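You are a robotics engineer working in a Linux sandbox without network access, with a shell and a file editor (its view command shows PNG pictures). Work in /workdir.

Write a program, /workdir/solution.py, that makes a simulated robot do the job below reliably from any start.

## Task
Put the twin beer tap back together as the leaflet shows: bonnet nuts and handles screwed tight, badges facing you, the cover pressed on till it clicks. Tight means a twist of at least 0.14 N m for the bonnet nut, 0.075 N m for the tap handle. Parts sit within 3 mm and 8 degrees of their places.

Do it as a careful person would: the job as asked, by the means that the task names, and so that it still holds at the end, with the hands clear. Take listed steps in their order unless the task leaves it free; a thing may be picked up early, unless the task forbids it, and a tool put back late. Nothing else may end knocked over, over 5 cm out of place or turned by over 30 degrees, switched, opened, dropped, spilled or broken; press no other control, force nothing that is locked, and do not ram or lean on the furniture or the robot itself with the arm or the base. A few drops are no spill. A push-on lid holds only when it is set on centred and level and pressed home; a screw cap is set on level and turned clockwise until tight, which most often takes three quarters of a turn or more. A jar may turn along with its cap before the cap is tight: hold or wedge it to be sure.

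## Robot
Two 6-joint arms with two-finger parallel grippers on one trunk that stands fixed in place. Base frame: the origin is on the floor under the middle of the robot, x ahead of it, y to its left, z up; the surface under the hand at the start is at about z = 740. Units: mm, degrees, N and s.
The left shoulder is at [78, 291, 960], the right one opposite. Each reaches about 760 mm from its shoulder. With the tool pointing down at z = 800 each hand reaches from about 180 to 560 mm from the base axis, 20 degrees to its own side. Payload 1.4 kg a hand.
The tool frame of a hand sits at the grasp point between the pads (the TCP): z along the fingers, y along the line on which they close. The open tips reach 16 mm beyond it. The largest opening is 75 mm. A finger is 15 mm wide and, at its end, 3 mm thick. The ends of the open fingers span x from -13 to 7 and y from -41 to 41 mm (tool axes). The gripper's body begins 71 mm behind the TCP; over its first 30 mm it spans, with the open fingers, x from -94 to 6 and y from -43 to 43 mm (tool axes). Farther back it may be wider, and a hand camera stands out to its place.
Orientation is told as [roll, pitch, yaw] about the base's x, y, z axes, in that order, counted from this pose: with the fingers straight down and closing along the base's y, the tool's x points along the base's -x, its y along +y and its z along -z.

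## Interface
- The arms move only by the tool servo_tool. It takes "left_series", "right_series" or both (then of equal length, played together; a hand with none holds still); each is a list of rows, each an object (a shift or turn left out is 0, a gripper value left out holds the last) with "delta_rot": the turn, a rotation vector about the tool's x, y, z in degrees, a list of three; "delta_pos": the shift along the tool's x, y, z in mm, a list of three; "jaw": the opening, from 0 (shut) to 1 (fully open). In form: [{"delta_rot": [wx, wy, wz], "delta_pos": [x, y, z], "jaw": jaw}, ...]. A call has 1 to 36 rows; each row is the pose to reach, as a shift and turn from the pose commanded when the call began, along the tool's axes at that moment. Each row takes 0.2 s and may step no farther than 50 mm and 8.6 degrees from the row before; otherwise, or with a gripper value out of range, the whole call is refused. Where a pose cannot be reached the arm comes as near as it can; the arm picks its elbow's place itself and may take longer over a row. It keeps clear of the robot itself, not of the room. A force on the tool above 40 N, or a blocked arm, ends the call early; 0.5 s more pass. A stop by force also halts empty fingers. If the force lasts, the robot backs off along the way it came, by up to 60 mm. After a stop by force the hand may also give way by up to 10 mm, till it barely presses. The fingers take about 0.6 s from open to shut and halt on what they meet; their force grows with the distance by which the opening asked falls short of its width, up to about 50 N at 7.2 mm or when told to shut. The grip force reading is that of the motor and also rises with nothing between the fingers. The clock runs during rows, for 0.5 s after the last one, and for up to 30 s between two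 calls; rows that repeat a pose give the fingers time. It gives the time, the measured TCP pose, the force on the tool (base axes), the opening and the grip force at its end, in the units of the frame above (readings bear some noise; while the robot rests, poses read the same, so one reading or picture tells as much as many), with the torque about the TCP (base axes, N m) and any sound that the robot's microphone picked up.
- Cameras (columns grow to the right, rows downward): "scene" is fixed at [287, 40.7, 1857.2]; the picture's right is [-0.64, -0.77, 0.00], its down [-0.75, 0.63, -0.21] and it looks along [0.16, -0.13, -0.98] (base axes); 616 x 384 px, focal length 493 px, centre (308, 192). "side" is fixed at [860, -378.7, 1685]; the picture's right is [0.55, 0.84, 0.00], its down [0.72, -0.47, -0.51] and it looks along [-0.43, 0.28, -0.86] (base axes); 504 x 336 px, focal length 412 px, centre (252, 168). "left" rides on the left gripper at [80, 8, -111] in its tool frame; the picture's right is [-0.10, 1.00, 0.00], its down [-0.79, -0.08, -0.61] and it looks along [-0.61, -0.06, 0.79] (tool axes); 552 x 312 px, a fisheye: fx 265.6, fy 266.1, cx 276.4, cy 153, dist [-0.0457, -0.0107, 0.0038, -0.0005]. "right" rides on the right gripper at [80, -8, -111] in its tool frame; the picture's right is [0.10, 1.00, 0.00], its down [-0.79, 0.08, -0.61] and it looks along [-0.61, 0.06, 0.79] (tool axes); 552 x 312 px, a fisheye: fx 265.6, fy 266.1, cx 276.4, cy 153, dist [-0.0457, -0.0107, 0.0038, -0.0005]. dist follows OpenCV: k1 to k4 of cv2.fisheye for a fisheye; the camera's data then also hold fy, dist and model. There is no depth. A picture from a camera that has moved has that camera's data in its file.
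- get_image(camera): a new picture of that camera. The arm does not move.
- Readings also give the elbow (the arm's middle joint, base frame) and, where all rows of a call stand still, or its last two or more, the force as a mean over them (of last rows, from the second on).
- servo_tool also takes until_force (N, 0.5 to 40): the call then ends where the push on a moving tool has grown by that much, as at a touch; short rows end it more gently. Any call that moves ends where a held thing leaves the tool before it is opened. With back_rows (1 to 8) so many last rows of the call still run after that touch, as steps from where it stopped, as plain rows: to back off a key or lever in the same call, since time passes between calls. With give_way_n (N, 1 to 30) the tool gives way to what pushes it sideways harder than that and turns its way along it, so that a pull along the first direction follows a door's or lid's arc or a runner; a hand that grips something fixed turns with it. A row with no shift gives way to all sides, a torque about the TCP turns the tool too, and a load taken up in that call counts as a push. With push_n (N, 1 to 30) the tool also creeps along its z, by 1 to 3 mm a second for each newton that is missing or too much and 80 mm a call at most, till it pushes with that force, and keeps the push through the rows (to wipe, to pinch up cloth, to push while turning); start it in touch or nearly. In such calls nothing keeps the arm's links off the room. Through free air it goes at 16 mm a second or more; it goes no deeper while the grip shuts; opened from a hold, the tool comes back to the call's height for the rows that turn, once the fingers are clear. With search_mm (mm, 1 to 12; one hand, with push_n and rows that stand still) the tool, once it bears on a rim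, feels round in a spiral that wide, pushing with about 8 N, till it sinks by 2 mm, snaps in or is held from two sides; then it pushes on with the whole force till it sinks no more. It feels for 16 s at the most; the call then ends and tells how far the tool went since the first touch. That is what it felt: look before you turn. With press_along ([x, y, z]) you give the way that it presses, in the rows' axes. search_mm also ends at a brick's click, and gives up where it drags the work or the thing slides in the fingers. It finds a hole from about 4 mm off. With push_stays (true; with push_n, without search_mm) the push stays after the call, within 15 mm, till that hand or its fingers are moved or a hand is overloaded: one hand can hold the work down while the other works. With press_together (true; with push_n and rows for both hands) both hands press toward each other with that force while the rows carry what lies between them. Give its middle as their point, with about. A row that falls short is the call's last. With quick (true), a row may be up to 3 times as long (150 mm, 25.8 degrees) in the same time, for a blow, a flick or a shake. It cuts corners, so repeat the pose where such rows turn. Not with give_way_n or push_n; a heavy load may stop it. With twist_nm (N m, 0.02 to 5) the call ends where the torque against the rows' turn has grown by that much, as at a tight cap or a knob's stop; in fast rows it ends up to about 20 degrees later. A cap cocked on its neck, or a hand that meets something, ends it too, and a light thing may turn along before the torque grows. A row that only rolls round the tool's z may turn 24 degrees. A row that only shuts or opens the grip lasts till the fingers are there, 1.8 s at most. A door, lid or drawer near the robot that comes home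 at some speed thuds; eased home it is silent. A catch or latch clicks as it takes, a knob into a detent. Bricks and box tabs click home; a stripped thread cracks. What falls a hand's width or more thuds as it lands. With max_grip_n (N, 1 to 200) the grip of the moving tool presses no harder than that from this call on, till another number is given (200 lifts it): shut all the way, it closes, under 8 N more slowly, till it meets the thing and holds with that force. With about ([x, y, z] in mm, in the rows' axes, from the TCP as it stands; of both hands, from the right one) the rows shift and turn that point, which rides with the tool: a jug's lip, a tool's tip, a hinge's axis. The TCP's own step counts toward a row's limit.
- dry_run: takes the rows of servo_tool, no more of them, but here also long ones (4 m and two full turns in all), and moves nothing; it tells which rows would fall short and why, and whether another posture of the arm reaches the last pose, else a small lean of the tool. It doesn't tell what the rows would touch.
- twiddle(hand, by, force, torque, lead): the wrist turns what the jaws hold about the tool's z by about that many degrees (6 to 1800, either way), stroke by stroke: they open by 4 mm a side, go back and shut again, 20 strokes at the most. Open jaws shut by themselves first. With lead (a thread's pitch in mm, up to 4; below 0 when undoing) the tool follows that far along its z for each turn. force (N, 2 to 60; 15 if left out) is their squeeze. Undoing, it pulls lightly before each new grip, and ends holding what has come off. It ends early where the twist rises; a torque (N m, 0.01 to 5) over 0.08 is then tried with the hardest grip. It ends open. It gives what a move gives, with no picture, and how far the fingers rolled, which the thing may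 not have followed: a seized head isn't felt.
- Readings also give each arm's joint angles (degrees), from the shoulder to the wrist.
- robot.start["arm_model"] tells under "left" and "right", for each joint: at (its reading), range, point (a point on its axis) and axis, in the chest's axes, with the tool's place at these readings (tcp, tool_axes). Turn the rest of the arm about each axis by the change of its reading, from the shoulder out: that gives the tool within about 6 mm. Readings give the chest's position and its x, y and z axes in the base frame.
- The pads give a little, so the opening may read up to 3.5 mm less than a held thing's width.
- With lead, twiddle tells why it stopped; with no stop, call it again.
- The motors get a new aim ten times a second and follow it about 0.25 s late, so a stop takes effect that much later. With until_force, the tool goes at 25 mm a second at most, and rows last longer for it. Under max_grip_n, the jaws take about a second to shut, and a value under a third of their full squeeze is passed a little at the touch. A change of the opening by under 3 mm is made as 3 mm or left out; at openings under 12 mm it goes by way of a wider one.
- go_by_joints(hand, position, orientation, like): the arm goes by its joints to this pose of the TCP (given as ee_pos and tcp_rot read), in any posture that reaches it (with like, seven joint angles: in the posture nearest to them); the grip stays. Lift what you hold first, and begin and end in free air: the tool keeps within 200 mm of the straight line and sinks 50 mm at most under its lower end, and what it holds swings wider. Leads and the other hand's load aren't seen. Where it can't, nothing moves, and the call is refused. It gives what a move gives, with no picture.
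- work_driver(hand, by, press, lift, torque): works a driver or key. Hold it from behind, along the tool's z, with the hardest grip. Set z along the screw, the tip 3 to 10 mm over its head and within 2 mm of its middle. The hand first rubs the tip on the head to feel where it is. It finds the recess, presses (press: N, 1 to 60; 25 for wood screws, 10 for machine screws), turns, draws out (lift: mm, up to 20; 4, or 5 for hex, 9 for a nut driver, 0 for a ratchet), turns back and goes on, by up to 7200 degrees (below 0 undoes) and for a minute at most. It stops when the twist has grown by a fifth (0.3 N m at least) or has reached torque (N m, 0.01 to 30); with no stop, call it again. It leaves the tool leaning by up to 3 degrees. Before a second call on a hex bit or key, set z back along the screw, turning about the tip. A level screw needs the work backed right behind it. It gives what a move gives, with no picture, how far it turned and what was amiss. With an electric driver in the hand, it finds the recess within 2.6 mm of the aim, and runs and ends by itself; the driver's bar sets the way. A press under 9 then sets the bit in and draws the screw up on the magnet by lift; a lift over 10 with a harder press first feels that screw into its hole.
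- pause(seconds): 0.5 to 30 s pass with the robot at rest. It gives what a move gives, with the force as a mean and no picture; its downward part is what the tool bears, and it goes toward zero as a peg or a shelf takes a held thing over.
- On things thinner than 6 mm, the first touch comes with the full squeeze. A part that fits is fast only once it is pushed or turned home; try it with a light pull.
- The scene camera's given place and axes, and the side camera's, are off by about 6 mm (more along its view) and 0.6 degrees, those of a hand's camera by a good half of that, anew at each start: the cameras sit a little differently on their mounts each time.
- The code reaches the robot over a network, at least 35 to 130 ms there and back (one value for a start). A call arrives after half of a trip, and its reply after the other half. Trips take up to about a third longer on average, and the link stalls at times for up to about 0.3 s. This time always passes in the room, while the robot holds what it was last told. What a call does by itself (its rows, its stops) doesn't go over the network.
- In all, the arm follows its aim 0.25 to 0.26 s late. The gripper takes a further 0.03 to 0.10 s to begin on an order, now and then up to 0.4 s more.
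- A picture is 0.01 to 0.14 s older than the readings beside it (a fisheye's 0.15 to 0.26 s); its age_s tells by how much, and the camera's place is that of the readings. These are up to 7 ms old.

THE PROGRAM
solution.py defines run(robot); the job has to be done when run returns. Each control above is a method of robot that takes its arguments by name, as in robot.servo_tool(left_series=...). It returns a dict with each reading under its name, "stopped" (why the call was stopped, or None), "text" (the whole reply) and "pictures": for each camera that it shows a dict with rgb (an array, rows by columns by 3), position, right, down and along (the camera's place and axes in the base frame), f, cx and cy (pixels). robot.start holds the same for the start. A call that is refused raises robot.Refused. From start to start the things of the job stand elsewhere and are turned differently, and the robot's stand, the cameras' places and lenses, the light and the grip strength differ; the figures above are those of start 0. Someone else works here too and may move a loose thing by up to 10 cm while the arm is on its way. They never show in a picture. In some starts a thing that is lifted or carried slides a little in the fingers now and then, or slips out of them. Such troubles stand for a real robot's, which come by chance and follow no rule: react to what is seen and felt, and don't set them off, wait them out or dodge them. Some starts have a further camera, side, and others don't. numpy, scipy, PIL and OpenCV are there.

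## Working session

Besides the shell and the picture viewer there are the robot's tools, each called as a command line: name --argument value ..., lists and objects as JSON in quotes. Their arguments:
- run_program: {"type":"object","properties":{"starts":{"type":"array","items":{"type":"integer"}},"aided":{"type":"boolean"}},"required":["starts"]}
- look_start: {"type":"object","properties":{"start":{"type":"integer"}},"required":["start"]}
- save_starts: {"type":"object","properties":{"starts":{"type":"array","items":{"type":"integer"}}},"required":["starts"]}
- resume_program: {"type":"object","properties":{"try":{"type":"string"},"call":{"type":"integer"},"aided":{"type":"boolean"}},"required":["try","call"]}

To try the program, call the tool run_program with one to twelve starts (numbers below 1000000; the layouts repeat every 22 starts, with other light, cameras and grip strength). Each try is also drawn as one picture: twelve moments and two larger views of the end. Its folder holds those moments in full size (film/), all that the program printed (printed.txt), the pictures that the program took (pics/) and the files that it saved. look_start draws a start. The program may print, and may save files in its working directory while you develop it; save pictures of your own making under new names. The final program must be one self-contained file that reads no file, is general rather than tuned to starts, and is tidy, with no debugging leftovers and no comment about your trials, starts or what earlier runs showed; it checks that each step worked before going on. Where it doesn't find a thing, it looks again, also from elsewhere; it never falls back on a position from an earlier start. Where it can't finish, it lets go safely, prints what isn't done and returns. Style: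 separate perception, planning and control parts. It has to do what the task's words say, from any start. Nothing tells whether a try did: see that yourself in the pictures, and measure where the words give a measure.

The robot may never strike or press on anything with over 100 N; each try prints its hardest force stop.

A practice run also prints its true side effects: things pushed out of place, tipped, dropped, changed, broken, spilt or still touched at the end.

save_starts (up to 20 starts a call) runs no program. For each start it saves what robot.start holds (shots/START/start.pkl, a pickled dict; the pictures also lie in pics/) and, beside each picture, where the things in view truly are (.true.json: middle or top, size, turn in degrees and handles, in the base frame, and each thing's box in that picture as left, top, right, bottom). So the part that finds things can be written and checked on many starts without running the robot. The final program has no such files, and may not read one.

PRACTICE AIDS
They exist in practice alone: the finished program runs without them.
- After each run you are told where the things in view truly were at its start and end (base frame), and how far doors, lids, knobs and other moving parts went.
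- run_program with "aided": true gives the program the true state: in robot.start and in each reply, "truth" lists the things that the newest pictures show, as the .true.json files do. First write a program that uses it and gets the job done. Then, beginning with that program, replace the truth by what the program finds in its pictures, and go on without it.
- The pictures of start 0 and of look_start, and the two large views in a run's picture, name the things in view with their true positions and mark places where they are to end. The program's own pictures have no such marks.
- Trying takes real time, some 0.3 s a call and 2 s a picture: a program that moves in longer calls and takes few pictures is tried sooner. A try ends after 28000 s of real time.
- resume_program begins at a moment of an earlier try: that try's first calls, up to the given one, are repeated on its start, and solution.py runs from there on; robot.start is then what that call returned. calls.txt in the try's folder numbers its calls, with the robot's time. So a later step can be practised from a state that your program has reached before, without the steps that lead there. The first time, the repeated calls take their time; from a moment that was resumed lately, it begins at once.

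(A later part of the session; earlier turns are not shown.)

View /workdir/v/a.png

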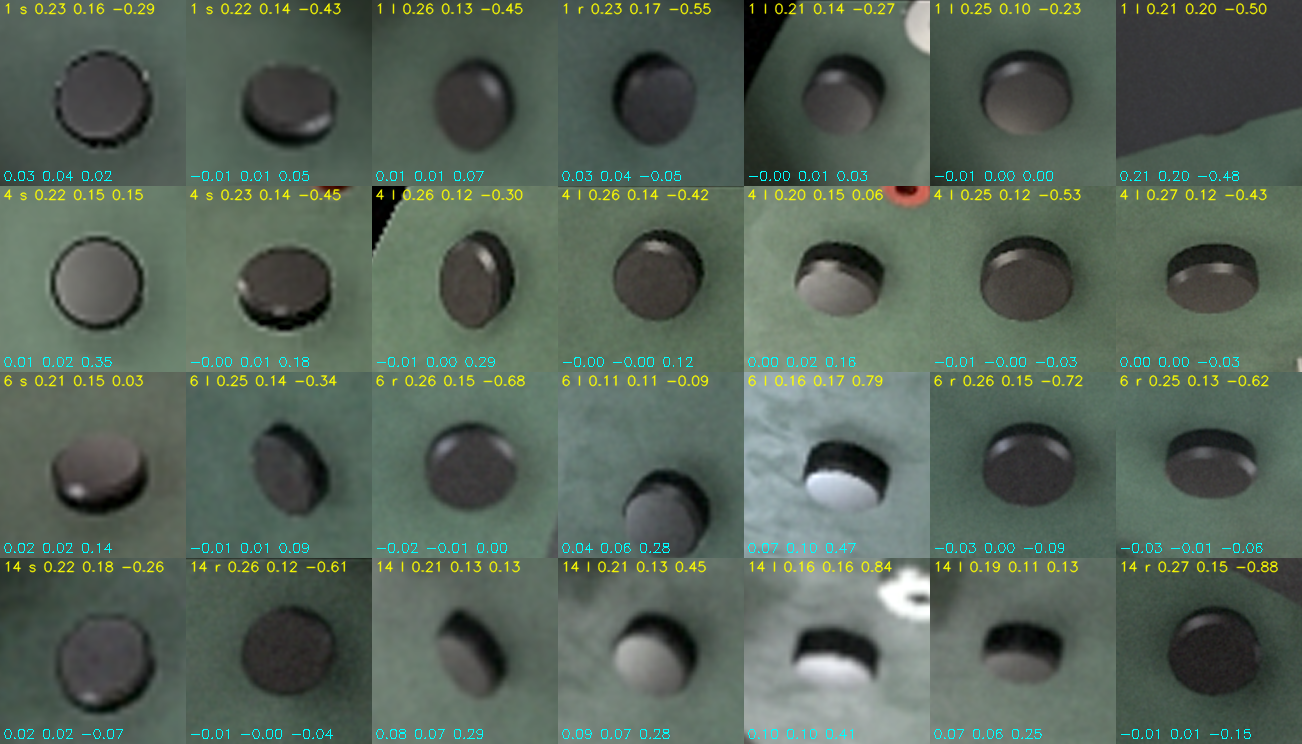

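```bash
cd /workdir && wc -l src/*.py dev/*.py && cat src/a_geometry.py
```

```text
   306 src/a_geometry.py
   132 src/b_models.py
   244 src/c_fit.py
   309 src/d_survey.py
   170 src/e_parts.py
   113 src/m_paths.py
   124 src/p_arm.py
   109 src/q_cell.py
    25 dev/arm0.py
    30 dev/cam.py
    19 dev/col.py
    24 dev/dbg.py
    21 dev/e1.py
    29 dev/fing.py
    67 dev/fing2.py
    86 dev/fit0.py
    27 dev/fitkin.py
    64 dev/kin.py
    52 dev/lib.py
     8 dev/show.py
    38 dev/study.py
    28 dev/study2.py
    19 dev/t1.py
    16 dev/t10.py
    13 dev/t11.py
    12 dev/t12.py
    25 dev/t2.py
     9 dev/t3.py
    20 dev/t4.py
    17 dev/t5.py
    24 dev/t6.py
    36 dev/t7.py
    30 dev/t8.py
    36 dev/t9.py
    23 dev/tap1.py
    63 dev/tap2.py
    24 dev/util.py
   102 dev/x.py
    86 dev/x0.py
    16 dev/x1.py
    24 dev/x2.py
  2620 total
import itertools
import math
from functools import cached_property

import cv2
import numpy as np
from scipy.sparse.csgraph import dijkstra
from scipy.spatial import ConvexHull
from scipy.spatial.transform import Rotation

# ----------------------------------------------------------------------------
# Geometry: frames, the arms' kinematics, solids
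# ----------------------------------------------------------------------------

EX, EY, UP = np.eye(3)
TOOL_DOWN = np.diag([-1.0, 1.0, -1.0])
SIDES = ("left", "right")


def unit(v):
    v = np.asarray(v, float)
    return v / (np.linalg.norm(v, axis=-1, keepdims=True) + 1e-12)


def norm(v):
    return float(np.linalg.norm(v))


def cross(a, b):
    return np.array([a[1] * b[2] - a[2] * b[1], a[2] * b[0] - a[0] * b[2], a[0] * b[1] - a[1] * b[0]])


def rotation(vector):
    """The matrix of a rotation vector given in degrees."""
    return cv2.Rodrigues(np.radians(np.asarray(vector, float)))[0]


def turn_of(matrix):
    """The rotation vector, in degrees, of a matrix."""
    return np.degrees(Rotation.from_matrix(matrix).as_rotvec())


def rx(a):
    c, s = math.cos(math.radians(a)), math.sin(math.radians(a))
    return np.array([[1, 0, 0], [0, c, -s], [0, s, c]])


def ry(a):
    c, s = math.cos(math.radians(a)), math.sin(math.radians(a))
    return np.array([[c, 0, s], [0, 1, 0], [-s, 0, c]])


def rz(a):
    c, s = math.cos(math.radians(a)), math.sin(math.radians(a))
    return np.array([[c, -s, 0], [s, c, 0], [0, 0, 1]])


def wrap(a):
    return (a + 180.0) % 360.0 - 180.0


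def heading(v):
    return math.degrees(math.atan2(v[1], v[0]))


def angle(a, b):
    return math.degrees(math.acos(max(-1.0, min(1.0, float(unit(a) @ unit(b))))))


def swing(a, b):
    """The shortest rotation that takes direction a to direction b."""
    axis = cross(unit(a), unit(b))
    if norm(axis) < 1e-6:
        axis = cross(a, EX if abs(unit(a)[0]) < 0.7 else EY)
    return rotation(unit(axis) * angle(a, b))


class Pose:
    """A place p and an orientation R; `a @ b` chains poses, `a(points)` maps points."""

    __slots__ = ("p", "R")

    def __init__(self, p=(0, 0, 0), R=np.eye(3)):
        self.p, self.R = np.array(p, float), R

    def __matmul__(self, other):
        return Pose(self.p + self.R @ other.p, self.R @ other.R)

    def __call__(self, points):
        return np.asarray(points, float) @ self.R.T + self.p

    @property
    def inv(self):
        return Pose(-self.R.T @ self.p, self.R.T)

    @property
    def axis(self):
        return self.R[:, 2]

    def shifted(self, shift):
        return Pose(self.p + shift, self.R)

    def turned(self, R, about=None):
        about = self.p if about is None else about
        return Pose(about + R @ (self.p - about), R @ self.R)

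    def toward(self, other, share):
        return Pose(self.p + share * (other.p - self.p), rotation(share * turn_of(other.R @ self.R.T)) @ self.R)


def leaning(yaw, lean):
    """Tool orientation that faces `yaw` and leans forward by `lean` from straight down."""
    return rz(yaw) @ ry(-lean) @ TOOL_DOWN


UPPER_ARM, FOREARM, FOREARM_BEND, WRIST, HAND, CRANK = 264.0, 252.25, 13.75, 73.8, 166.4, 44.0
JOINT_LOW = np.array([-148.0, -88.0, 20.0, -88.0, 2.0, -118.0])
JOINT_HIGH = np.array([173.0, 118.0, 175.0, 88.0, 178.0, 118.0])


def sign_of(side):
    return 1.0 if side == "left" else -1.0


def shoulder(side):
    return np.array([60.0, 300.0 * sign_of(side), 960.0])


def arm_chain(q, side):
    """The tool's pose and the points shoulder, elbow, wrist pitch, wrist yaw at joint angles q."""
    s = sign_of(side)
    H = rz(-s * q[0])
    pitch = q[1] + q[2] + q[3]
    points = [shoulder(side) + 20.0 * H[:, 0]]
    for length, a in ((UPPER_ARM, q[1]), (FOREARM, q[1] + q[2] - FOREARM_BEND), (WRIST, pitch)):
        points.append(points[-1] + length * (math.sin(math.radians(a)) * H[:, 0] + math.cos(math.radians(a)) * UP))
    R = H @ ry(pitch - 180) @ rx(s * (q[4] - 90)) @ TOOL_DOWN @ rz(-s * q[5])
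    return Pose(points[-1] + HAND * R[:, 2] + CRANK * R[:, 0], R), np.array(points)


def forward(q, side):
    return arm_chain(q, side)[0]


def inverse(pose, side):
    """Joint angles for a tool pose, or None if it is farther than the arm is long."""
    s = sign_of(side)
    w = pose.p - HAND * pose.R[:, 2] - CRANK * pose.R[:, 0] - shoulder(side)
    yaw = heading(w)
    M = rz(-yaw) @ pose.R
    pitch = math.atan2(M[0, 2], M[2, 2]) % (2 * math.pi)
    c, n = math.cos(pitch), math.sin(pitch)
    roll = math.atan2(n * M[2, 1] - c * M[0, 1], c * M[0, 0] - n * M[2, 0])
    out, up = math.hypot(w[0], w[1]) - 20.0 - WRIST * n, w[2] - WRIST * c
    cos_elbow = (out * out + up * up - UPPER_ARM ** 2 - FOREARM ** 2) / (2 * UPPER_ARM * FOREARM)
    if abs(cos_elbow) > 1:
        return None
    elbow = math.acos(cos_elbow)
    lift = math.atan2(out, up) - math.atan2(FOREARM * math.sin(elbow), UPPER_ARM + FOREARM * cos_elbow)
    sideways = math.asin(max(-1.0, min(1.0, M[1, 2])))
    q = np.degrees([0.0, lift, elbow, pitch - lift - elbow, s * sideways, -s * roll])
    return q + [-s * yaw, 0, FOREARM_BEND, -FOREARM_BEND, 90, 0]


def jacobian(q, side, point):
    """How a point that rides with the tool moves (mm) and how the tool turns (degrees) for each joint's degree."""
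    pose = forward(q, side)
    nudged = [forward(q + 0.01 * axis, side) for axis in np.eye(6)]
    return np.array([np.r_[n(point) - pose(point), turn_of(n.R @ pose.R.T)] for n in nudged]).T / 0.01


def joint_room(q):
    """Degrees left to the nearest joint limit."""
    return -99.0 if q is None else float(min((q - JOINT_LOW).min(), (JOINT_HIGH - q).min()))


def hull_planes(points):
    planes = ConvexHull(points).equations
    return planes[np.unique(planes.round(4), axis=0, return_index=True)[1]]


def circle(count):
    a = np.arange(count) * 2 * np.pi / count
    return np.stack([np.cos(a), np.sin(a), 0 * a], 1)


def line_points(a, b, step):
    count = max(1, round(norm(b - a) / step))
    return a + ((np.arange(count) + 0.5) / count)[:, None] * (b - a), np.tile(unit(b - a), (count, 1))


class Box:
    """A box between two corners; its edges show in pictures unless step is None."""

    def __init__(self, low, high, step=4.0, solid=True, top_only=False):
        low, high = np.minimum(low, high).astype(float), np.maximum(low, high).astype(float)
        corners = np.array([[x, y, z] for x in (low[0], high[0]) for y in (low[1], high[1]) for z in (low[2], high[2])])
        self.hulls = [corners] if solid else []
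        self.solids = [hull_planes(hull) for hull in self.hulls]
        lines = [line_points(corners[i], corners[i | bit], step) for i in range(8) for bit in (1, 2, 4)
                 if step and not i & bit and (i & 1 or not top_only)]
        self.lines = [np.concatenate(part) for part in zip(*lines)] if lines else [np.zeros((0, 3))] * 2

    def edges(self, eye):
        return self.lines


class Turned:
    """A turned solid. The profile's (radius, height) points run from the foot outward and up to the top."""

    def __init__(self, profile, pose=Pose(), step=2.5, smooth=(), solid=True):
        self.profile, self.pose, self.step = np.array(profile, float), pose, step
        self.runs = np.diff(self.profile, axis=0)
        self.normals = unit(self.runs[:, ::-1] * [1, -1])
        self.hulls = []
        if solid:
            rising = np.flatnonzero(self.runs[:, 1] > 0)
            for group in np.split(rising, np.flatnonzero(np.diff(rising) > 1) + 1):
                levels = self.profile[group[0]:group[-1] + 2]
                self.hulls.append(pose(np.concatenate([circle(12) * r + z * UP for r, z in levels])))
        self.solids = [hull_planes(hull) for hull in self.hulls]
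        rings = [(k, circle(max(12, round(2 * np.pi * self.profile[k, 0] / step))))
                 for k in range(1, len(self.profile) - 1)] if step else []
        self.index = np.concatenate([np.full(len(ring), k) for k, ring in rings] or [np.zeros(0, int)])
        self.outward = np.concatenate([ring for _, ring in rings] or [np.zeros((0, 3))])
        self.points = self.outward * self.profile[self.index, :1] + self.profile[self.index, 1:] * UP
        self.sharp = ~np.isin(self.index, smooth)

    def edges(self, eye):
        """Points and tangents of the creases and the outline as seen from `eye`."""
        if not self.step:
            return self.points, self.points
        eye = self.pose.inv(eye)
        sight = eye - self.points
        sight = np.stack([(sight * self.outward).sum(1), sight[:, 2]], 1)
        below = (sight * self.normals[self.index - 1]).sum(1) > 0
        above = (sight * self.normals[self.index]).sum(1) > 0
        keep = (below != above) | (below & above & self.sharp)
        points, tangents = [self.points[keep]], [self.outward[keep][:, [1, 0, 2]] * [-1, 1, 0]]
        distance, bearing = math.hypot(eye[0], eye[1]) + 1e-9, math.atan2(eye[1], eye[0])
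        for start, run, (nr, nz) in zip(self.profile, self.runs, self.normals):
            graze = (nr * start[0] - nz * (eye[2] - start[1])) / (nr * distance) if nr > 0.2 else 2.0
            if abs(graze) < 1 and norm(run) > 0.6 * self.step:
                for a in (bearing + math.acos(graze), bearing - math.acos(graze)):
                    plane = np.array([[math.cos(a), math.sin(a), 0], [0, 0, 1]])
                    line = line_points(start @ plane, (start + run) @ plane, self.step)
                    points.append(line[0])
                    tangents.append(line[1])
        return self.pose(np.concatenate(points)), np.concatenate(tangents) @ self.pose.R.T


def rod(radius, low, high, pose=Pose(), **options):
    return Turned([(0, low), (radius, low), (radius, high), (0, high)], pose, **options)


class Solids:
    """A set of convex solids, each given by its planes."""

    def __init__(self, solids):
        self.list = list(solids)
        self.planes = np.concatenate(self.list or [np.array([[0, 0, 1, 1e6]])]).astype(np.float32)
        self.starts = np.cumsum([0] + [len(s) for s in self.list[:-1]])

    def distance(self, points):
        """For each point, no more than its distance to the nearest solid; negative inside."""
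        heights = self.planes[:, :3] @ np.asarray(points, np.float32).T + self.planes[:, 3:]
        return np.maximum.reduceat(heights, self.starts, axis=0).min(0)

    def hide(self, points, eye, shrink=0.3):
        """Which points cannot be seen from `eye`."""
        at_point = self.planes[:, :3] @ np.asarray(points, np.float32).T + self.planes[:, 3:] + shrink
        at_eye = (self.planes[:, :3] @ np.asarray(eye, np.float32) + self.planes[:, 3] + shrink)[:, None]
        crossing = at_point / (at_point - at_eye + 1e-9)
        enter = np.where(at_point > 0, np.where(at_eye > 0, 2.0, crossing), 0.0)
        leave = np.where(at_eye > 0, crossing, 1.0)
        enter = np.maximum.reduceat(enter, self.starts, axis=0)
        return (enter < np.minimum(np.minimum.reduceat(leave, self.starts, axis=0), 1.0)).any(0)


def moved_solids(solids, pose):
    moved = []
    for planes in solids:
        normals = planes[:, :3] @ pose.R.T
        moved.append(np.column_stack([normals, planes[:, 3] - normals @ pose.p]))
    return moved


class Shape:
    """A rigid thing made of boxes and turned solids."""

    def __init__(self, *pieces):
        self.pieces = pieces
        self.hulls = [hull for piece in pieces for hull in piece.hulls]
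        self.solids = [solid for piece in pieces for solid in piece.solids]
        self.body = Solids(self.solids)

    def edges(self, pose, eye):
        """The edge points and tangents, in the shape's own frame, that it does not hide itself."""
        eye = pose.inv(eye)
        points, tangents = (np.concatenate(part) for part in zip(*(piece.edges(eye) for piece in self.pieces)))
        seen = ~self.body.hide(points, eye)
        return points[seen], tangents[seen]

    def at(self, pose):
        """The planes of its solids when it has this pose."""
        return moved_solids(self.solids, pose)
```

```bash
cd /workdir && cat src/b_models.py src/c_fit.py
```

```text
# ----------------------------------------------------------------------------
# Models: the tap, the boards, the parts and the hands (mm)
# ----------------------------------------------------------------------------

TABLE, PLATE_TOP, BOARD_TOP = 740.0, 6.0, 10.0
NECK_X, TAP_Y, NECK_TOP, BOSS_TOP, SOCKET_TOP = -76.0, 70.0, 98.0, 102.0, 102.0


def on_table(x, y, yaw):
    return Pose((x, y, TABLE), rz(yaw))


def tap_shape():
    """The bare tap. Its frame lies on the table under the brass boss; the spouts point along -x."""
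    pieces = [Box((-56, -110, 0), (40, 110, PLATE_TOP), 6, top_only=True),
              Turned([(0, -105), (19.5, -105), (22, -102.5), (22, 102.5), (19.5, 105), (0, 105)],
                     Pose((0, 0, 62), rx(90)), 5, smooth=(1, 4)),
              Turned([(20.3, 77), (20.3, 94), (17, 94)]),
              Turned([(17, 94), (17, BOSS_TOP), (0, BOSS_TOP)], step=2)]
    for s in (1, -1):
        y = s * TAP_Y
        barrel, neck = Pose((0, y, 62), ry(90)), Pose((NECK_X, y, 0))
        pieces += [Box((-22, s * 29, PLATE_TOP), (22, s * 43, 47)),
                   Box((-8, y - 12, 62), (8, y + 12, SOCKET_TOP), 2.5),
                   Box((-3, y - 7.5, SOCKET_TOP - 1), (3, y + 7.5, SOCKET_TOP), 2, solid=False, top_only=True),
                   rod(16.3, -40, -10, barrel, step=4), rod(12, -103, -10, barrel, step=4),
                   rod(6.5, -128, -100, barrel, step=None), rod(6.5, 13, 60, Pose((-129.5, y, 0)), step=None),
                   Turned([(11.5, 62), (11.5, 87.5), (0, 87.5)], neck, smooth=(1,)),
                   Turned([(11.5, 87.5), (12.8, 87.5), (12.8, NECK_TOP), (9.7, NECK_TOP), (9.7, 94)], neck, 2)]
    return Shape(*pieces)


def board_shape(s):
    """A parts board; s is 1 for the one on the left. The blocks stand on the far side, +x."""
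    return Shape(Box((-75, -115, 0), (75, 115, BOARD_TOP), 7), Box((27, -14, BOARD_TOP), (53, 14, 38)),
                 Box((33.5, -75 * s - 15, BOARD_TOP), (46.5, -75 * s + 15, 26)),
                 rod(3, BOARD_TOP, 20, Pose((40, 75 * s, 0)), step=None))


TAP = tap_shape()
BOARDS = {"left": board_shape(1), "right": board_shape(-1)}
LEAFLET = np.array([(x, y, z) for x, z in ((-12, 0), (180, 275), (205, 275), (205, 0)) for y in (-222, 222)])

OWN, OTHER, UNSURE, MIRROR = 1, -1, 0, 2


class Kind:
    """A kind of part. Its frame lies at its foot, with z along its axis."""

    def __init__(self, name, shape, radius, height):
        self.name, self.shape, self.radius, self.height = name, shape, radius, height


class LooseKind(Kind):
    """A turned part that may lie anywhere. `looks` tells how each stretch of its profile shows `colour`."""

    def __init__(self, name, profile, looks, colour, count, smooth=(), either_way=False):
        body = Turned(profile, step=1.5, smooth=smooth)
        super().__init__(name, Shape(body), *body.profile.max(0))
        self.body, self.colour, self.count, self.either_way = body, colour, count, either_way
        step, patches = math.sqrt(self.radius * (self.radius + self.height) / 22), []
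        for start, run, (outward, upward), look in zip(body.profile, body.runs, body.normals, looks):
            rows = max(1, round(norm(run) / step))
            for r, z in start + run * ((np.arange(rows) + 0.5) / rows)[:, None]:
                ring = circle(max(6, round(2 * np.pi * r / step)))
                area = 2 * np.pi * r * norm(run) / rows / len(ring)
                patches += [np.r_[way * r + UP * (z - self.height / 2), way * outward + UP * upward, area, look] for way in ring]
        patches = np.array(patches, np.float32)
        self.points, self.normals, self.areas, self.looks = patches[:, :3], patches[:, 3:6], patches[:, 6], patches[:, 7]

    def radius_at(self, z):
        outer = self.body.profile[self.body.profile[:, 0] > 0.6 * self.radius]
        return float(np.interp(z, outer[:, 1], outer[:, 0]))


def tube(inner, outer, height):
    return [(0, 0), (inner, 0), (outer, 0), (outer, height), (inner, height), (0, height)]


COVER = LooseKind("cover", [(0, 0), (22, 0), (22, 11.5), (19.5, 14), (0, 14)], [OWN] * 4, "black", 1)
SEAT_RING = LooseKind("seat ring", tube(5.7, 9, 12), [UNSURE, OWN, OWN, OWN, UNSURE], "white", 2, either_way=True)
FRICTION_RING = LooseKind("friction ring", tube(5, 10.5, 9), [UNSURE, OWN, OWN, OWN, UNSURE], "red", 2, either_way=True)
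NUT = LooseKind("bonnet nut", [(0, 0), (14, 0), (17, 0), (17, 33), (15.3, 35), (5.3, 35), (0, 35)],
                [OWN, MIRROR, MIRROR, MIRROR, MIRROR, UNSURE], "grey", 2)
HANDLE = LooseKind("handle", [(0, 0), (8.3, 0), (8.3, 15), (8.6, 28), (11.8, 70), (12, 78), (9.5, 83.5), (0, 86)],
                   [UNSURE, OTHER, OWN, OWN, OWN, OWN, OWN], "black", 2, smooth=(3, 4, 5, 6))
LOOSE_KINDS = (COVER, SEAT_RING, FRICTION_RING, NUT, HANDLE)
LEVER = Kind("ball lever", Shape(Box((-5, -2.2, 0), (5, 2.2, 25), 1.5),
                                 Turned([(0, 24), (6, 24), (7, 28), (9, 28), (9, 32), (4, 32), (4, 72), (0, 72)],
                                        step=1.5, smooth=(1, 2))), 9, 72)
BADGE = Kind("badge", Shape(Box((-2.5, -7, 0), (2.5, 7, 18), 1.5),
                            rod(25, -4, 4, Pose((0, 0, 42), ry(90)), step=2.0)), 25, 67)


def racked(kind, side):
    """Where a lever or a badge stands on its board."""
    return Pose((40, 0, 12)) if kind is LEVER else Pose((40, -75 * sign_of(side), BOARD_TOP))


FINGER_TIP = 16.3
FINGER_BACK = np.array([[5.9, 3.3, 16.3], [6.0, 3.9, 10.4], [6.2, 5.3, 2.4], [6.3, 6.5, -5.6], [6.5, 8.1, -13.6],
                        [6.7, 12.1, -23.6], [6.9, 16.0, -33.6], [7.1, 19.9, -43.6]])
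FINGER_SLOPE = np.array([[-6.2, -0.4, 10.4], [-15.5, 0.0, 2.4], [-24.8, 0.5, -8.6], [-37.4, 1.3, -23.6],
                         [-50.2, 2.0, -38.6]])
FINGER_LEVELS = np.array([[16.3, -4.0, 6.0, 3.3], [2.4, -15.5, 6.2, 5.3], [-13.6, -29.0, 6.5, 8.1],
                          [-43.6, -55.0, 7.0, 20.0], [-71.0, -85.0, 7.0, 25.0]])


def finger_outline(width):
    """Edge points and tangents of both fingers that show in the hand's own camera."""
    lines = []
    for chain in (FINGER_BACK, FINGER_SLOPE, np.array([[5.9, 0.0, FINGER_TIP], [5.9, 3.0, FINGER_TIP]])):
        for s in (1, -1):
            corners = (chain + [0, width / 2, 0]) * [1, s, 1]
            lines += [line_points(a, b, min(2.0, norm(b - a) / 3)) for a, b in zip(corners, corners[1:])]
    return [np.concatenate(part) for part in zip(*lines)]


def finger_corners(level, width, s):
    z, slope, back, thick = level
    return [(x, s * (width / 2 + y), z) for x, y in ((slope, 0), (back, 0), (back, thick), (slope, 0.6 * thick))]


def hand_solids(width):
    """The fingers and the palm in the tool frame."""
    solids = Box((-94, -50, -101), (8, 50, -69)).solids
    for s in (1, -1):
        for a, b in zip(FINGER_LEVELS, FINGER_LEVELS[1:]):
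            solids.append(hull_planes(np.array(finger_corners(a, width, s) + finger_corners(b, width, s))))
    return solids


# ----------------------------------------------------------------------------
# Perception: pictures, and fitting the edges of a model to them
# ----------------------------------------------------------------------------

ANY = (-9.0, 9.0)
COLOURS = {"mat": ((-0.2, 0.11), (-0.15, 0.15), ANY), "wood": ((0.36, 0.66), (-0.42, -0.08), ANY),
           "brass": ((0.3, 0.7), (-1.0, -0.3), ANY), "grey": ((0.12, 0.4), (-0.12, 0.3), ANY),
           "paper": ((0.12, 0.4), (-0.15, 0.25), (0.25, 9.0)), "red": ((0.7, 9.0), (-0.3, 0.4), ANY),
           "black": ((0.09, 0.4), (-0.1, 0.35), (-9.0, 0.0)), "white": ((0.1, 0.38), (-0.1, 0.3), (0.1, 9.0)),
           "yellow": ((0.3, 0.75), (-9.0, -0.55), ANY), "blue": ((-9.0, 0.15), (0.3, 9.0), ANY)}


def look_up(image, uv):
    """Values of an image at pixel positions of any shape; zero outside it."""
    flat = np.ascontiguousarray(uv, np.float32).reshape(-1, 2)
    rows = np.resize(flat, (-(-len(flat) // 256) or 1, 256, 2)) if len(flat) else np.zeros((1, 256, 2), np.float32)
    found = cv2.remap(image, rows, None, cv2.INTER_LINEAR, borderMode=cv2.BORDER_CONSTANT)
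    return found.reshape((-1,) + image.shape[2:])[:len(flat)].reshape(uv.shape[:-1] + image.shape[2:])


class Picture:
    """A picture with its lens and the best known pose of its camera."""

    def __init__(self, name, data):
        self.rgb = np.asarray(data["rgb"])[..., :3]
        self.data = {k: v for k, v in data.items() if k != "rgb"}  # DBG
        self.focal = np.array([data["f"], data.get("fy", data["f"])], float)
        self.middle = np.array([data["cx"], data["cy"]], float)
        self.dist = list(data["dist"]) if data.get("model") == "fisheye" else None
        left, _, right = np.linalg.svd(np.array([data["right"], data["down"], data["along"]], float).T)
        self.camera = Pose(data["position"], left @ right)
        self.given, self.name = self.camera, name
        self.joints = self.tool = self.width = None
        self.colours = {}
        self.free = np.zeros(self.rgb.shape[:2], np.float32)
        self.free[2:-2, 2:-2] = 1
        if self.dist:
            v, u = np.mgrid[:self.rgb.shape[0], :self.rgb.shape[1]]
            self.free[np.hypot(u - self.middle[0], v - self.middle[1]) > self.focal[0]] = 0
        self.inside = self.free.copy()
        self.smooth = cv2.GaussianBlur(self.rgb.astype(np.float32), (0, 0), 0.7)
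        red, green, blue = cv2.split(self.smooth)
        light = (red + green + blue) / 3
        level = cv2.GaussianBlur(light, (0, 0), 4)[..., None] + 20
        layers = np.dstack([0.7 * light, 1.6 * (red - green), 1.2 * (blue - green)])
        self.slope_u = cv2.Sobel(layers, cv2.CV_32F, 1, 0) / (8 * level)
        self.slope_v = cv2.Sobel(layers, cv2.CV_32F, 0, 1) / (8 * level)

    @cached_property
    def tones(self):
        """Redness, blueness and lightness of each pixel, in logarithms, measured against the green mat."""
        logs = np.log(self.smooth + 8)
        tones = np.dstack([logs[..., 0] - logs[..., 1], logs[..., 2] - logs[..., 1], logs.mean(2)])
        samples = tones[::3, ::3].reshape(-1, 3)
        green = samples[(samples[:, 0] < -0.07) & (samples[:, 1] < -0.06) & (samples[:, 2] > 3.3)]
        return tones - (np.median(green, 0) if len(green) > 200 else np.float32([-0.19, -0.19, 4.3]))

    def colour(self, name):
        """How much each pixel looks like this material, from 0 to 1."""
        if name not in self.colours:
            likeness = 1.0
            for tone, (low, high), soft in zip(cv2.split(self.tones), COLOURS[name], (0.08, 0.08, 0.2)):
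                likeness = likeness * np.clip(np.minimum(tone - low, high - tone) / soft + 0.5, 0, 1)
            self.colours[name] = likeness
        return self.colours[name]

    def _bend(self, t):
        k, t2 = self.dist, t * t
        return 1 + t2 * (k[0] + t2 * (k[1] + t2 * (k[2] + t2 * k[3])))

    def lens(self, points):
        """Pixels of points given in the camera's frame."""
        if self.dist:
            off = np.hypot(points[..., 0], points[..., 1]) + 1e-9
            t = np.minimum(np.arctan2(off, points[..., 2]), 1.6)
            scale = t * self._bend(t) / off
        else:
            scale = 1 / np.maximum(points[..., 2], 1.0)
        return self.middle + self.focal * points[..., :2] * scale[..., None]

    def pixels(self, points):
        return self.lens(self.camera.inv(points))

    def rays(self, uv):
        flat = (np.asarray(uv, float) - self.middle) / self.focal
        depth = np.ones(flat.shape[:-1])
        if self.dist:
            t = off = np.minimum(np.linalg.norm(flat, axis=-1), 1.3) + 1e-9
            for _ in range(8):
                t = off / self._bend(t)
            depth = off / np.tan(t)
        return unit(np.concatenate([flat, depth[..., None]], -1)) @ self.camera.R.T

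    def at_height(self, uv, z):
        rays = self.rays(uv)
        return self.camera.p + rays * ((z - self.camera.p[2]) / np.minimum(rays[..., 2], -0.02))[..., None]

    def scale_at(self, point):
        """Pixels per millimetre at a point."""
        return self.focal[0] / norm(point - self.camera.p)

    def cover(self, points, margin, mask=None):
        """Marks the outline round these points as hidden."""
        mask, seen = self.free if mask is None else mask, self.camera.inv(points)
        seen = seen[seen[:, 2] > 0]
        if len(seen):
            hull = cv2.convexHull(np.clip(self.lens(seen), -2000, 3000).round().astype(np.int32))
            cv2.fillConvexPoly(mask, hull, 0)
            cv2.polylines(mask, [hull], True, 0, 2 * margin + 1)

    def cover_balls(self, balls):
        for ball, uv in zip(balls, self.pixels(balls[:, :3])):
            if (ball[:3] - self.camera.p) @ self.camera.axis > ball[3] and np.abs(uv).max() < 3000:
                cv2.circle(self.free, tuple(uv.round().astype(int)), round((ball[3] + 18) * self.scale_at(ball[:3])), 0, -1)

    def edge_maps(self, blur):
        """For each of eight directions, how much more edge there is near each pixel than farther round it."""
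        maps = []
        for nu, nv, _ in circle(16)[:8].astype(np.float32):
            across, along = self.slope_u * nu + self.slope_v * nv, self.slope_v * nu - self.slope_u * nv
            strength = np.sqrt(np.einsum("ijk,ijk->ij", across, across)) - np.sqrt(np.einsum("ijk,ijk->ij", along, along))
            strength = np.clip(strength, 0, 0.06)
            maps.append((cv2.GaussianBlur(strength, (0, 0), blur) - cv2.blur(strength, (25, 25))) * self.free)
        return np.array(maps)

    def edge_strength(self, uv, normals):
        """How clearly the picture has an edge at these pixels that runs across these normals."""
        du, dv = look_up(self.slope_u, uv), look_up(self.slope_v, uv)
        nu, nv = normals[..., :1].astype(np.float32), normals[..., 1:].astype(np.float32)
        across, along = du * nu + dv * nv, dv * nu - du * nv
        return np.maximum(np.sqrt((across * across).sum(-1)) - 0.7 * np.sqrt((along * along).sum(-1)), 0)


class Outline:
    """Edge points of one thing in one picture, linearised about the thing's pose in the camera's frame."""

    def __init__(self, picture, points, tangents, pose, weight=1.0, masked=True):
        self.picture, self.pose = picture, pose
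        seen = pose(points)
        uv = picture.lens(seen)
        keep = look_up(picture.free if masked else picture.inside, uv) > 0.9
        seen, self.uv = seen[keep], uv[keep]
        slope = np.stack([picture.lens(seen + 0.01 * axis) - self.uv for axis in np.eye(3)], -1) / 0.01
        along = np.einsum("nij,nj->ni", slope, tangents[keep] @ pose.R.T)
        self.normals = unit(along[:, ::-1] * [1, -1])
        self.jacobian = np.concatenate([slope, np.radians(np.cross((seen - pose.p)[:, None], slope))], 2)
        self.weight = np.minimum(np.linalg.norm(along, axis=1) / 1.2, 1.0) * weight

    def profiles(self, reach, step):
        offsets = np.arange(-reach, reach + 1e-6, step)
        uv = self.uv[:, None] + offsets[None, :, None] * self.normals[:, None]
        return offsets, self.picture.edge_strength(uv, self.normals[:, None])

    def edges_near(self, reach):
        """Offsets along the normals, and how likely an edge lies at each (zero except at peaks)."""
        offsets, strength = self.profiles(reach, 0.5)
        before, here, after = strength[:, :-2], strength[:, 1:-1], strength[:, 2:]
        peak = (here > before) & (here >= after)
        fine = 0.25 * (after - before) / np.maximum(2 * here - before - after, 1e-6)
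        return offsets[1:-1] + np.where(peak, fine, 0), np.where(peak, here ** 2 / (here ** 2 + 0.04 ** 2), 0)


def twist_between(a, b):
    spin = b.R @ a.R.T
    return np.r_[b.p - a.p, np.degrees([spin[2, 1] - spin[1, 2], spin[0, 2] - spin[2, 0], spin[1, 0] - spin[0, 1]]) / 2]


def linearised(poses_of, outlines_of, x):
    """The outlines at state x, and how the pixels of each move as x changes."""
    poses = poses_of(x)
    outlines = outlines_of(x, poses)
    nudged = [poses_of(x + 1e-3 * axis) for axis in np.eye(len(x))]
    return outlines, [o.jacobian @ np.array([twist_between(poses[i], n[i]) for n in nudged]).T * 1e3
                      for i, o in enumerate(outlines)]


def edge_doubt(poses_of, outlines_of, mean, covariance):
    """By how many pixels the edges may be off; None if too few are in view."""
    J = np.concatenate(linearised(poses_of, outlines_of, mean)[1]).reshape(-1, len(mean))
    return float(np.sqrt(((J @ covariance) * J).sum(1).mean())) if len(J) > 40 else None


def search_edges(poses_of, outlines_of, mean, covariance):
    """A state near which model edges lie on picture edges, found by random tries that narrow down."""
    random, root = np.random.default_rng(0), np.linalg.cholesky(covariance)
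    x, best = np.array(mean, float), np.zeros((1, len(mean)))
    for blur, shrink, count in ((3.5, 1.1, 6000), (2.5, 0.4, 3000), (1.8, 0.2, 2000), (1.2, 0.08, 2000)):
        outlines, slopes = linearised(poses_of, outlines_of, x)
        tries = best[random.integers(len(best), size=count)] + shrink * random.standard_normal((count, len(x)))
        steps, scores = (mean - x + tries @ root.T).astype(np.float32), -0.004 * (tries ** 2).sum(1)
        maps = {o.picture: None for o in outlines if len(o.uv)}
        maps = {picture: picture.edge_maps(blur) for picture in maps}
        thin = slice(None, None, sum(len(o.uv) for o in outlines) // 700 + 1)
        for o, J in zip(outlines, slopes):
            if len(o.uv):
                direction = np.round(np.arctan2(o.normals[thin, 1], o.normals[thin, 0]) * 8 / np.pi).astype(int) % 8
                u, v = (np.clip(steps @ J[thin, k].T.astype(np.float32) + np.float32(o.uv[thin, k] + 0.5), 0,
                                o.picture.free.shape[1 - k] - 1).astype(np.int32) for k in (0, 1))
                scores += maps[o.picture][direction, v, u] @ o.weight[thin]
        best = tries[np.argsort(-scores)[:8]]
        x = mean + root @ best[0]
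    return x


def fit_edges(poses_of, outlines_of, mean, information, spreads, start=None):
    """Finds the state at which model edges lie on picture edges, under a Gaussian prior.

    poses_of(x) gives each thing's pose in its camera's frame and outlines_of(x, poses) their Outlines.
    The spreads (pixels) narrow from round to round.
    Returns the state, its information matrix and, for each outline, (its weight on edges, its whole weight).
    """
    x = np.array(mean if start is None else start, float)
    posterior, support = information, []
    for spread in spreads:
        outlines, slopes = linearised(poses_of, outlines_of, x)
        J = np.concatenate([np.einsum("ni,nij->nj", o.normals, slope) for o, slope in zip(outlines, slopes)])
        weight = np.concatenate([o.weight for o in outlines])
        if len(J) < 8:
            return x, information, [(0.0, 0.0)] * len(outlines)
        offsets, likely = (np.concatenate(part) for part in zip(*(o.edges_near(2.5 * spread + 1) for o in outlines)))
        step = np.zeros(len(x))
        for _ in range(6):
            share = likely * np.exp(-0.5 * ((offsets - (J @ step)[:, None]) / spread) ** 2)
            total = share.sum(1)
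            found = total / (total + 0.15)
            pull = found * weight / spread ** 2 / 3
            posterior = information + J.T @ (J * pull[:, None])
            target = (share * offsets).sum(1) / (total + 1e-9)
            step = np.linalg.solve(posterior, J.T @ (pull * target) + information @ (mean - x))
        x = x + step
        ends = np.cumsum([len(o.uv) for o in outlines])[:-1]
        support = [(float(a @ b), float(b.sum())) for a, b in zip(np.split(found, ends), np.split(weight, ends))]
    return x, posterior, support


def information_of(*deviations):
    return np.diag(1.0 / np.concatenate([np.atleast_1d(d) for d in deviations]).astype(float) ** 2)


def nudged_pose(pose, x):
    """The pose shifted by x[:3] and turned about its own origin by x[3:6]."""
    return Pose(pose.p + x[:3], rotation(x[3:6]) @ pose.R)
```

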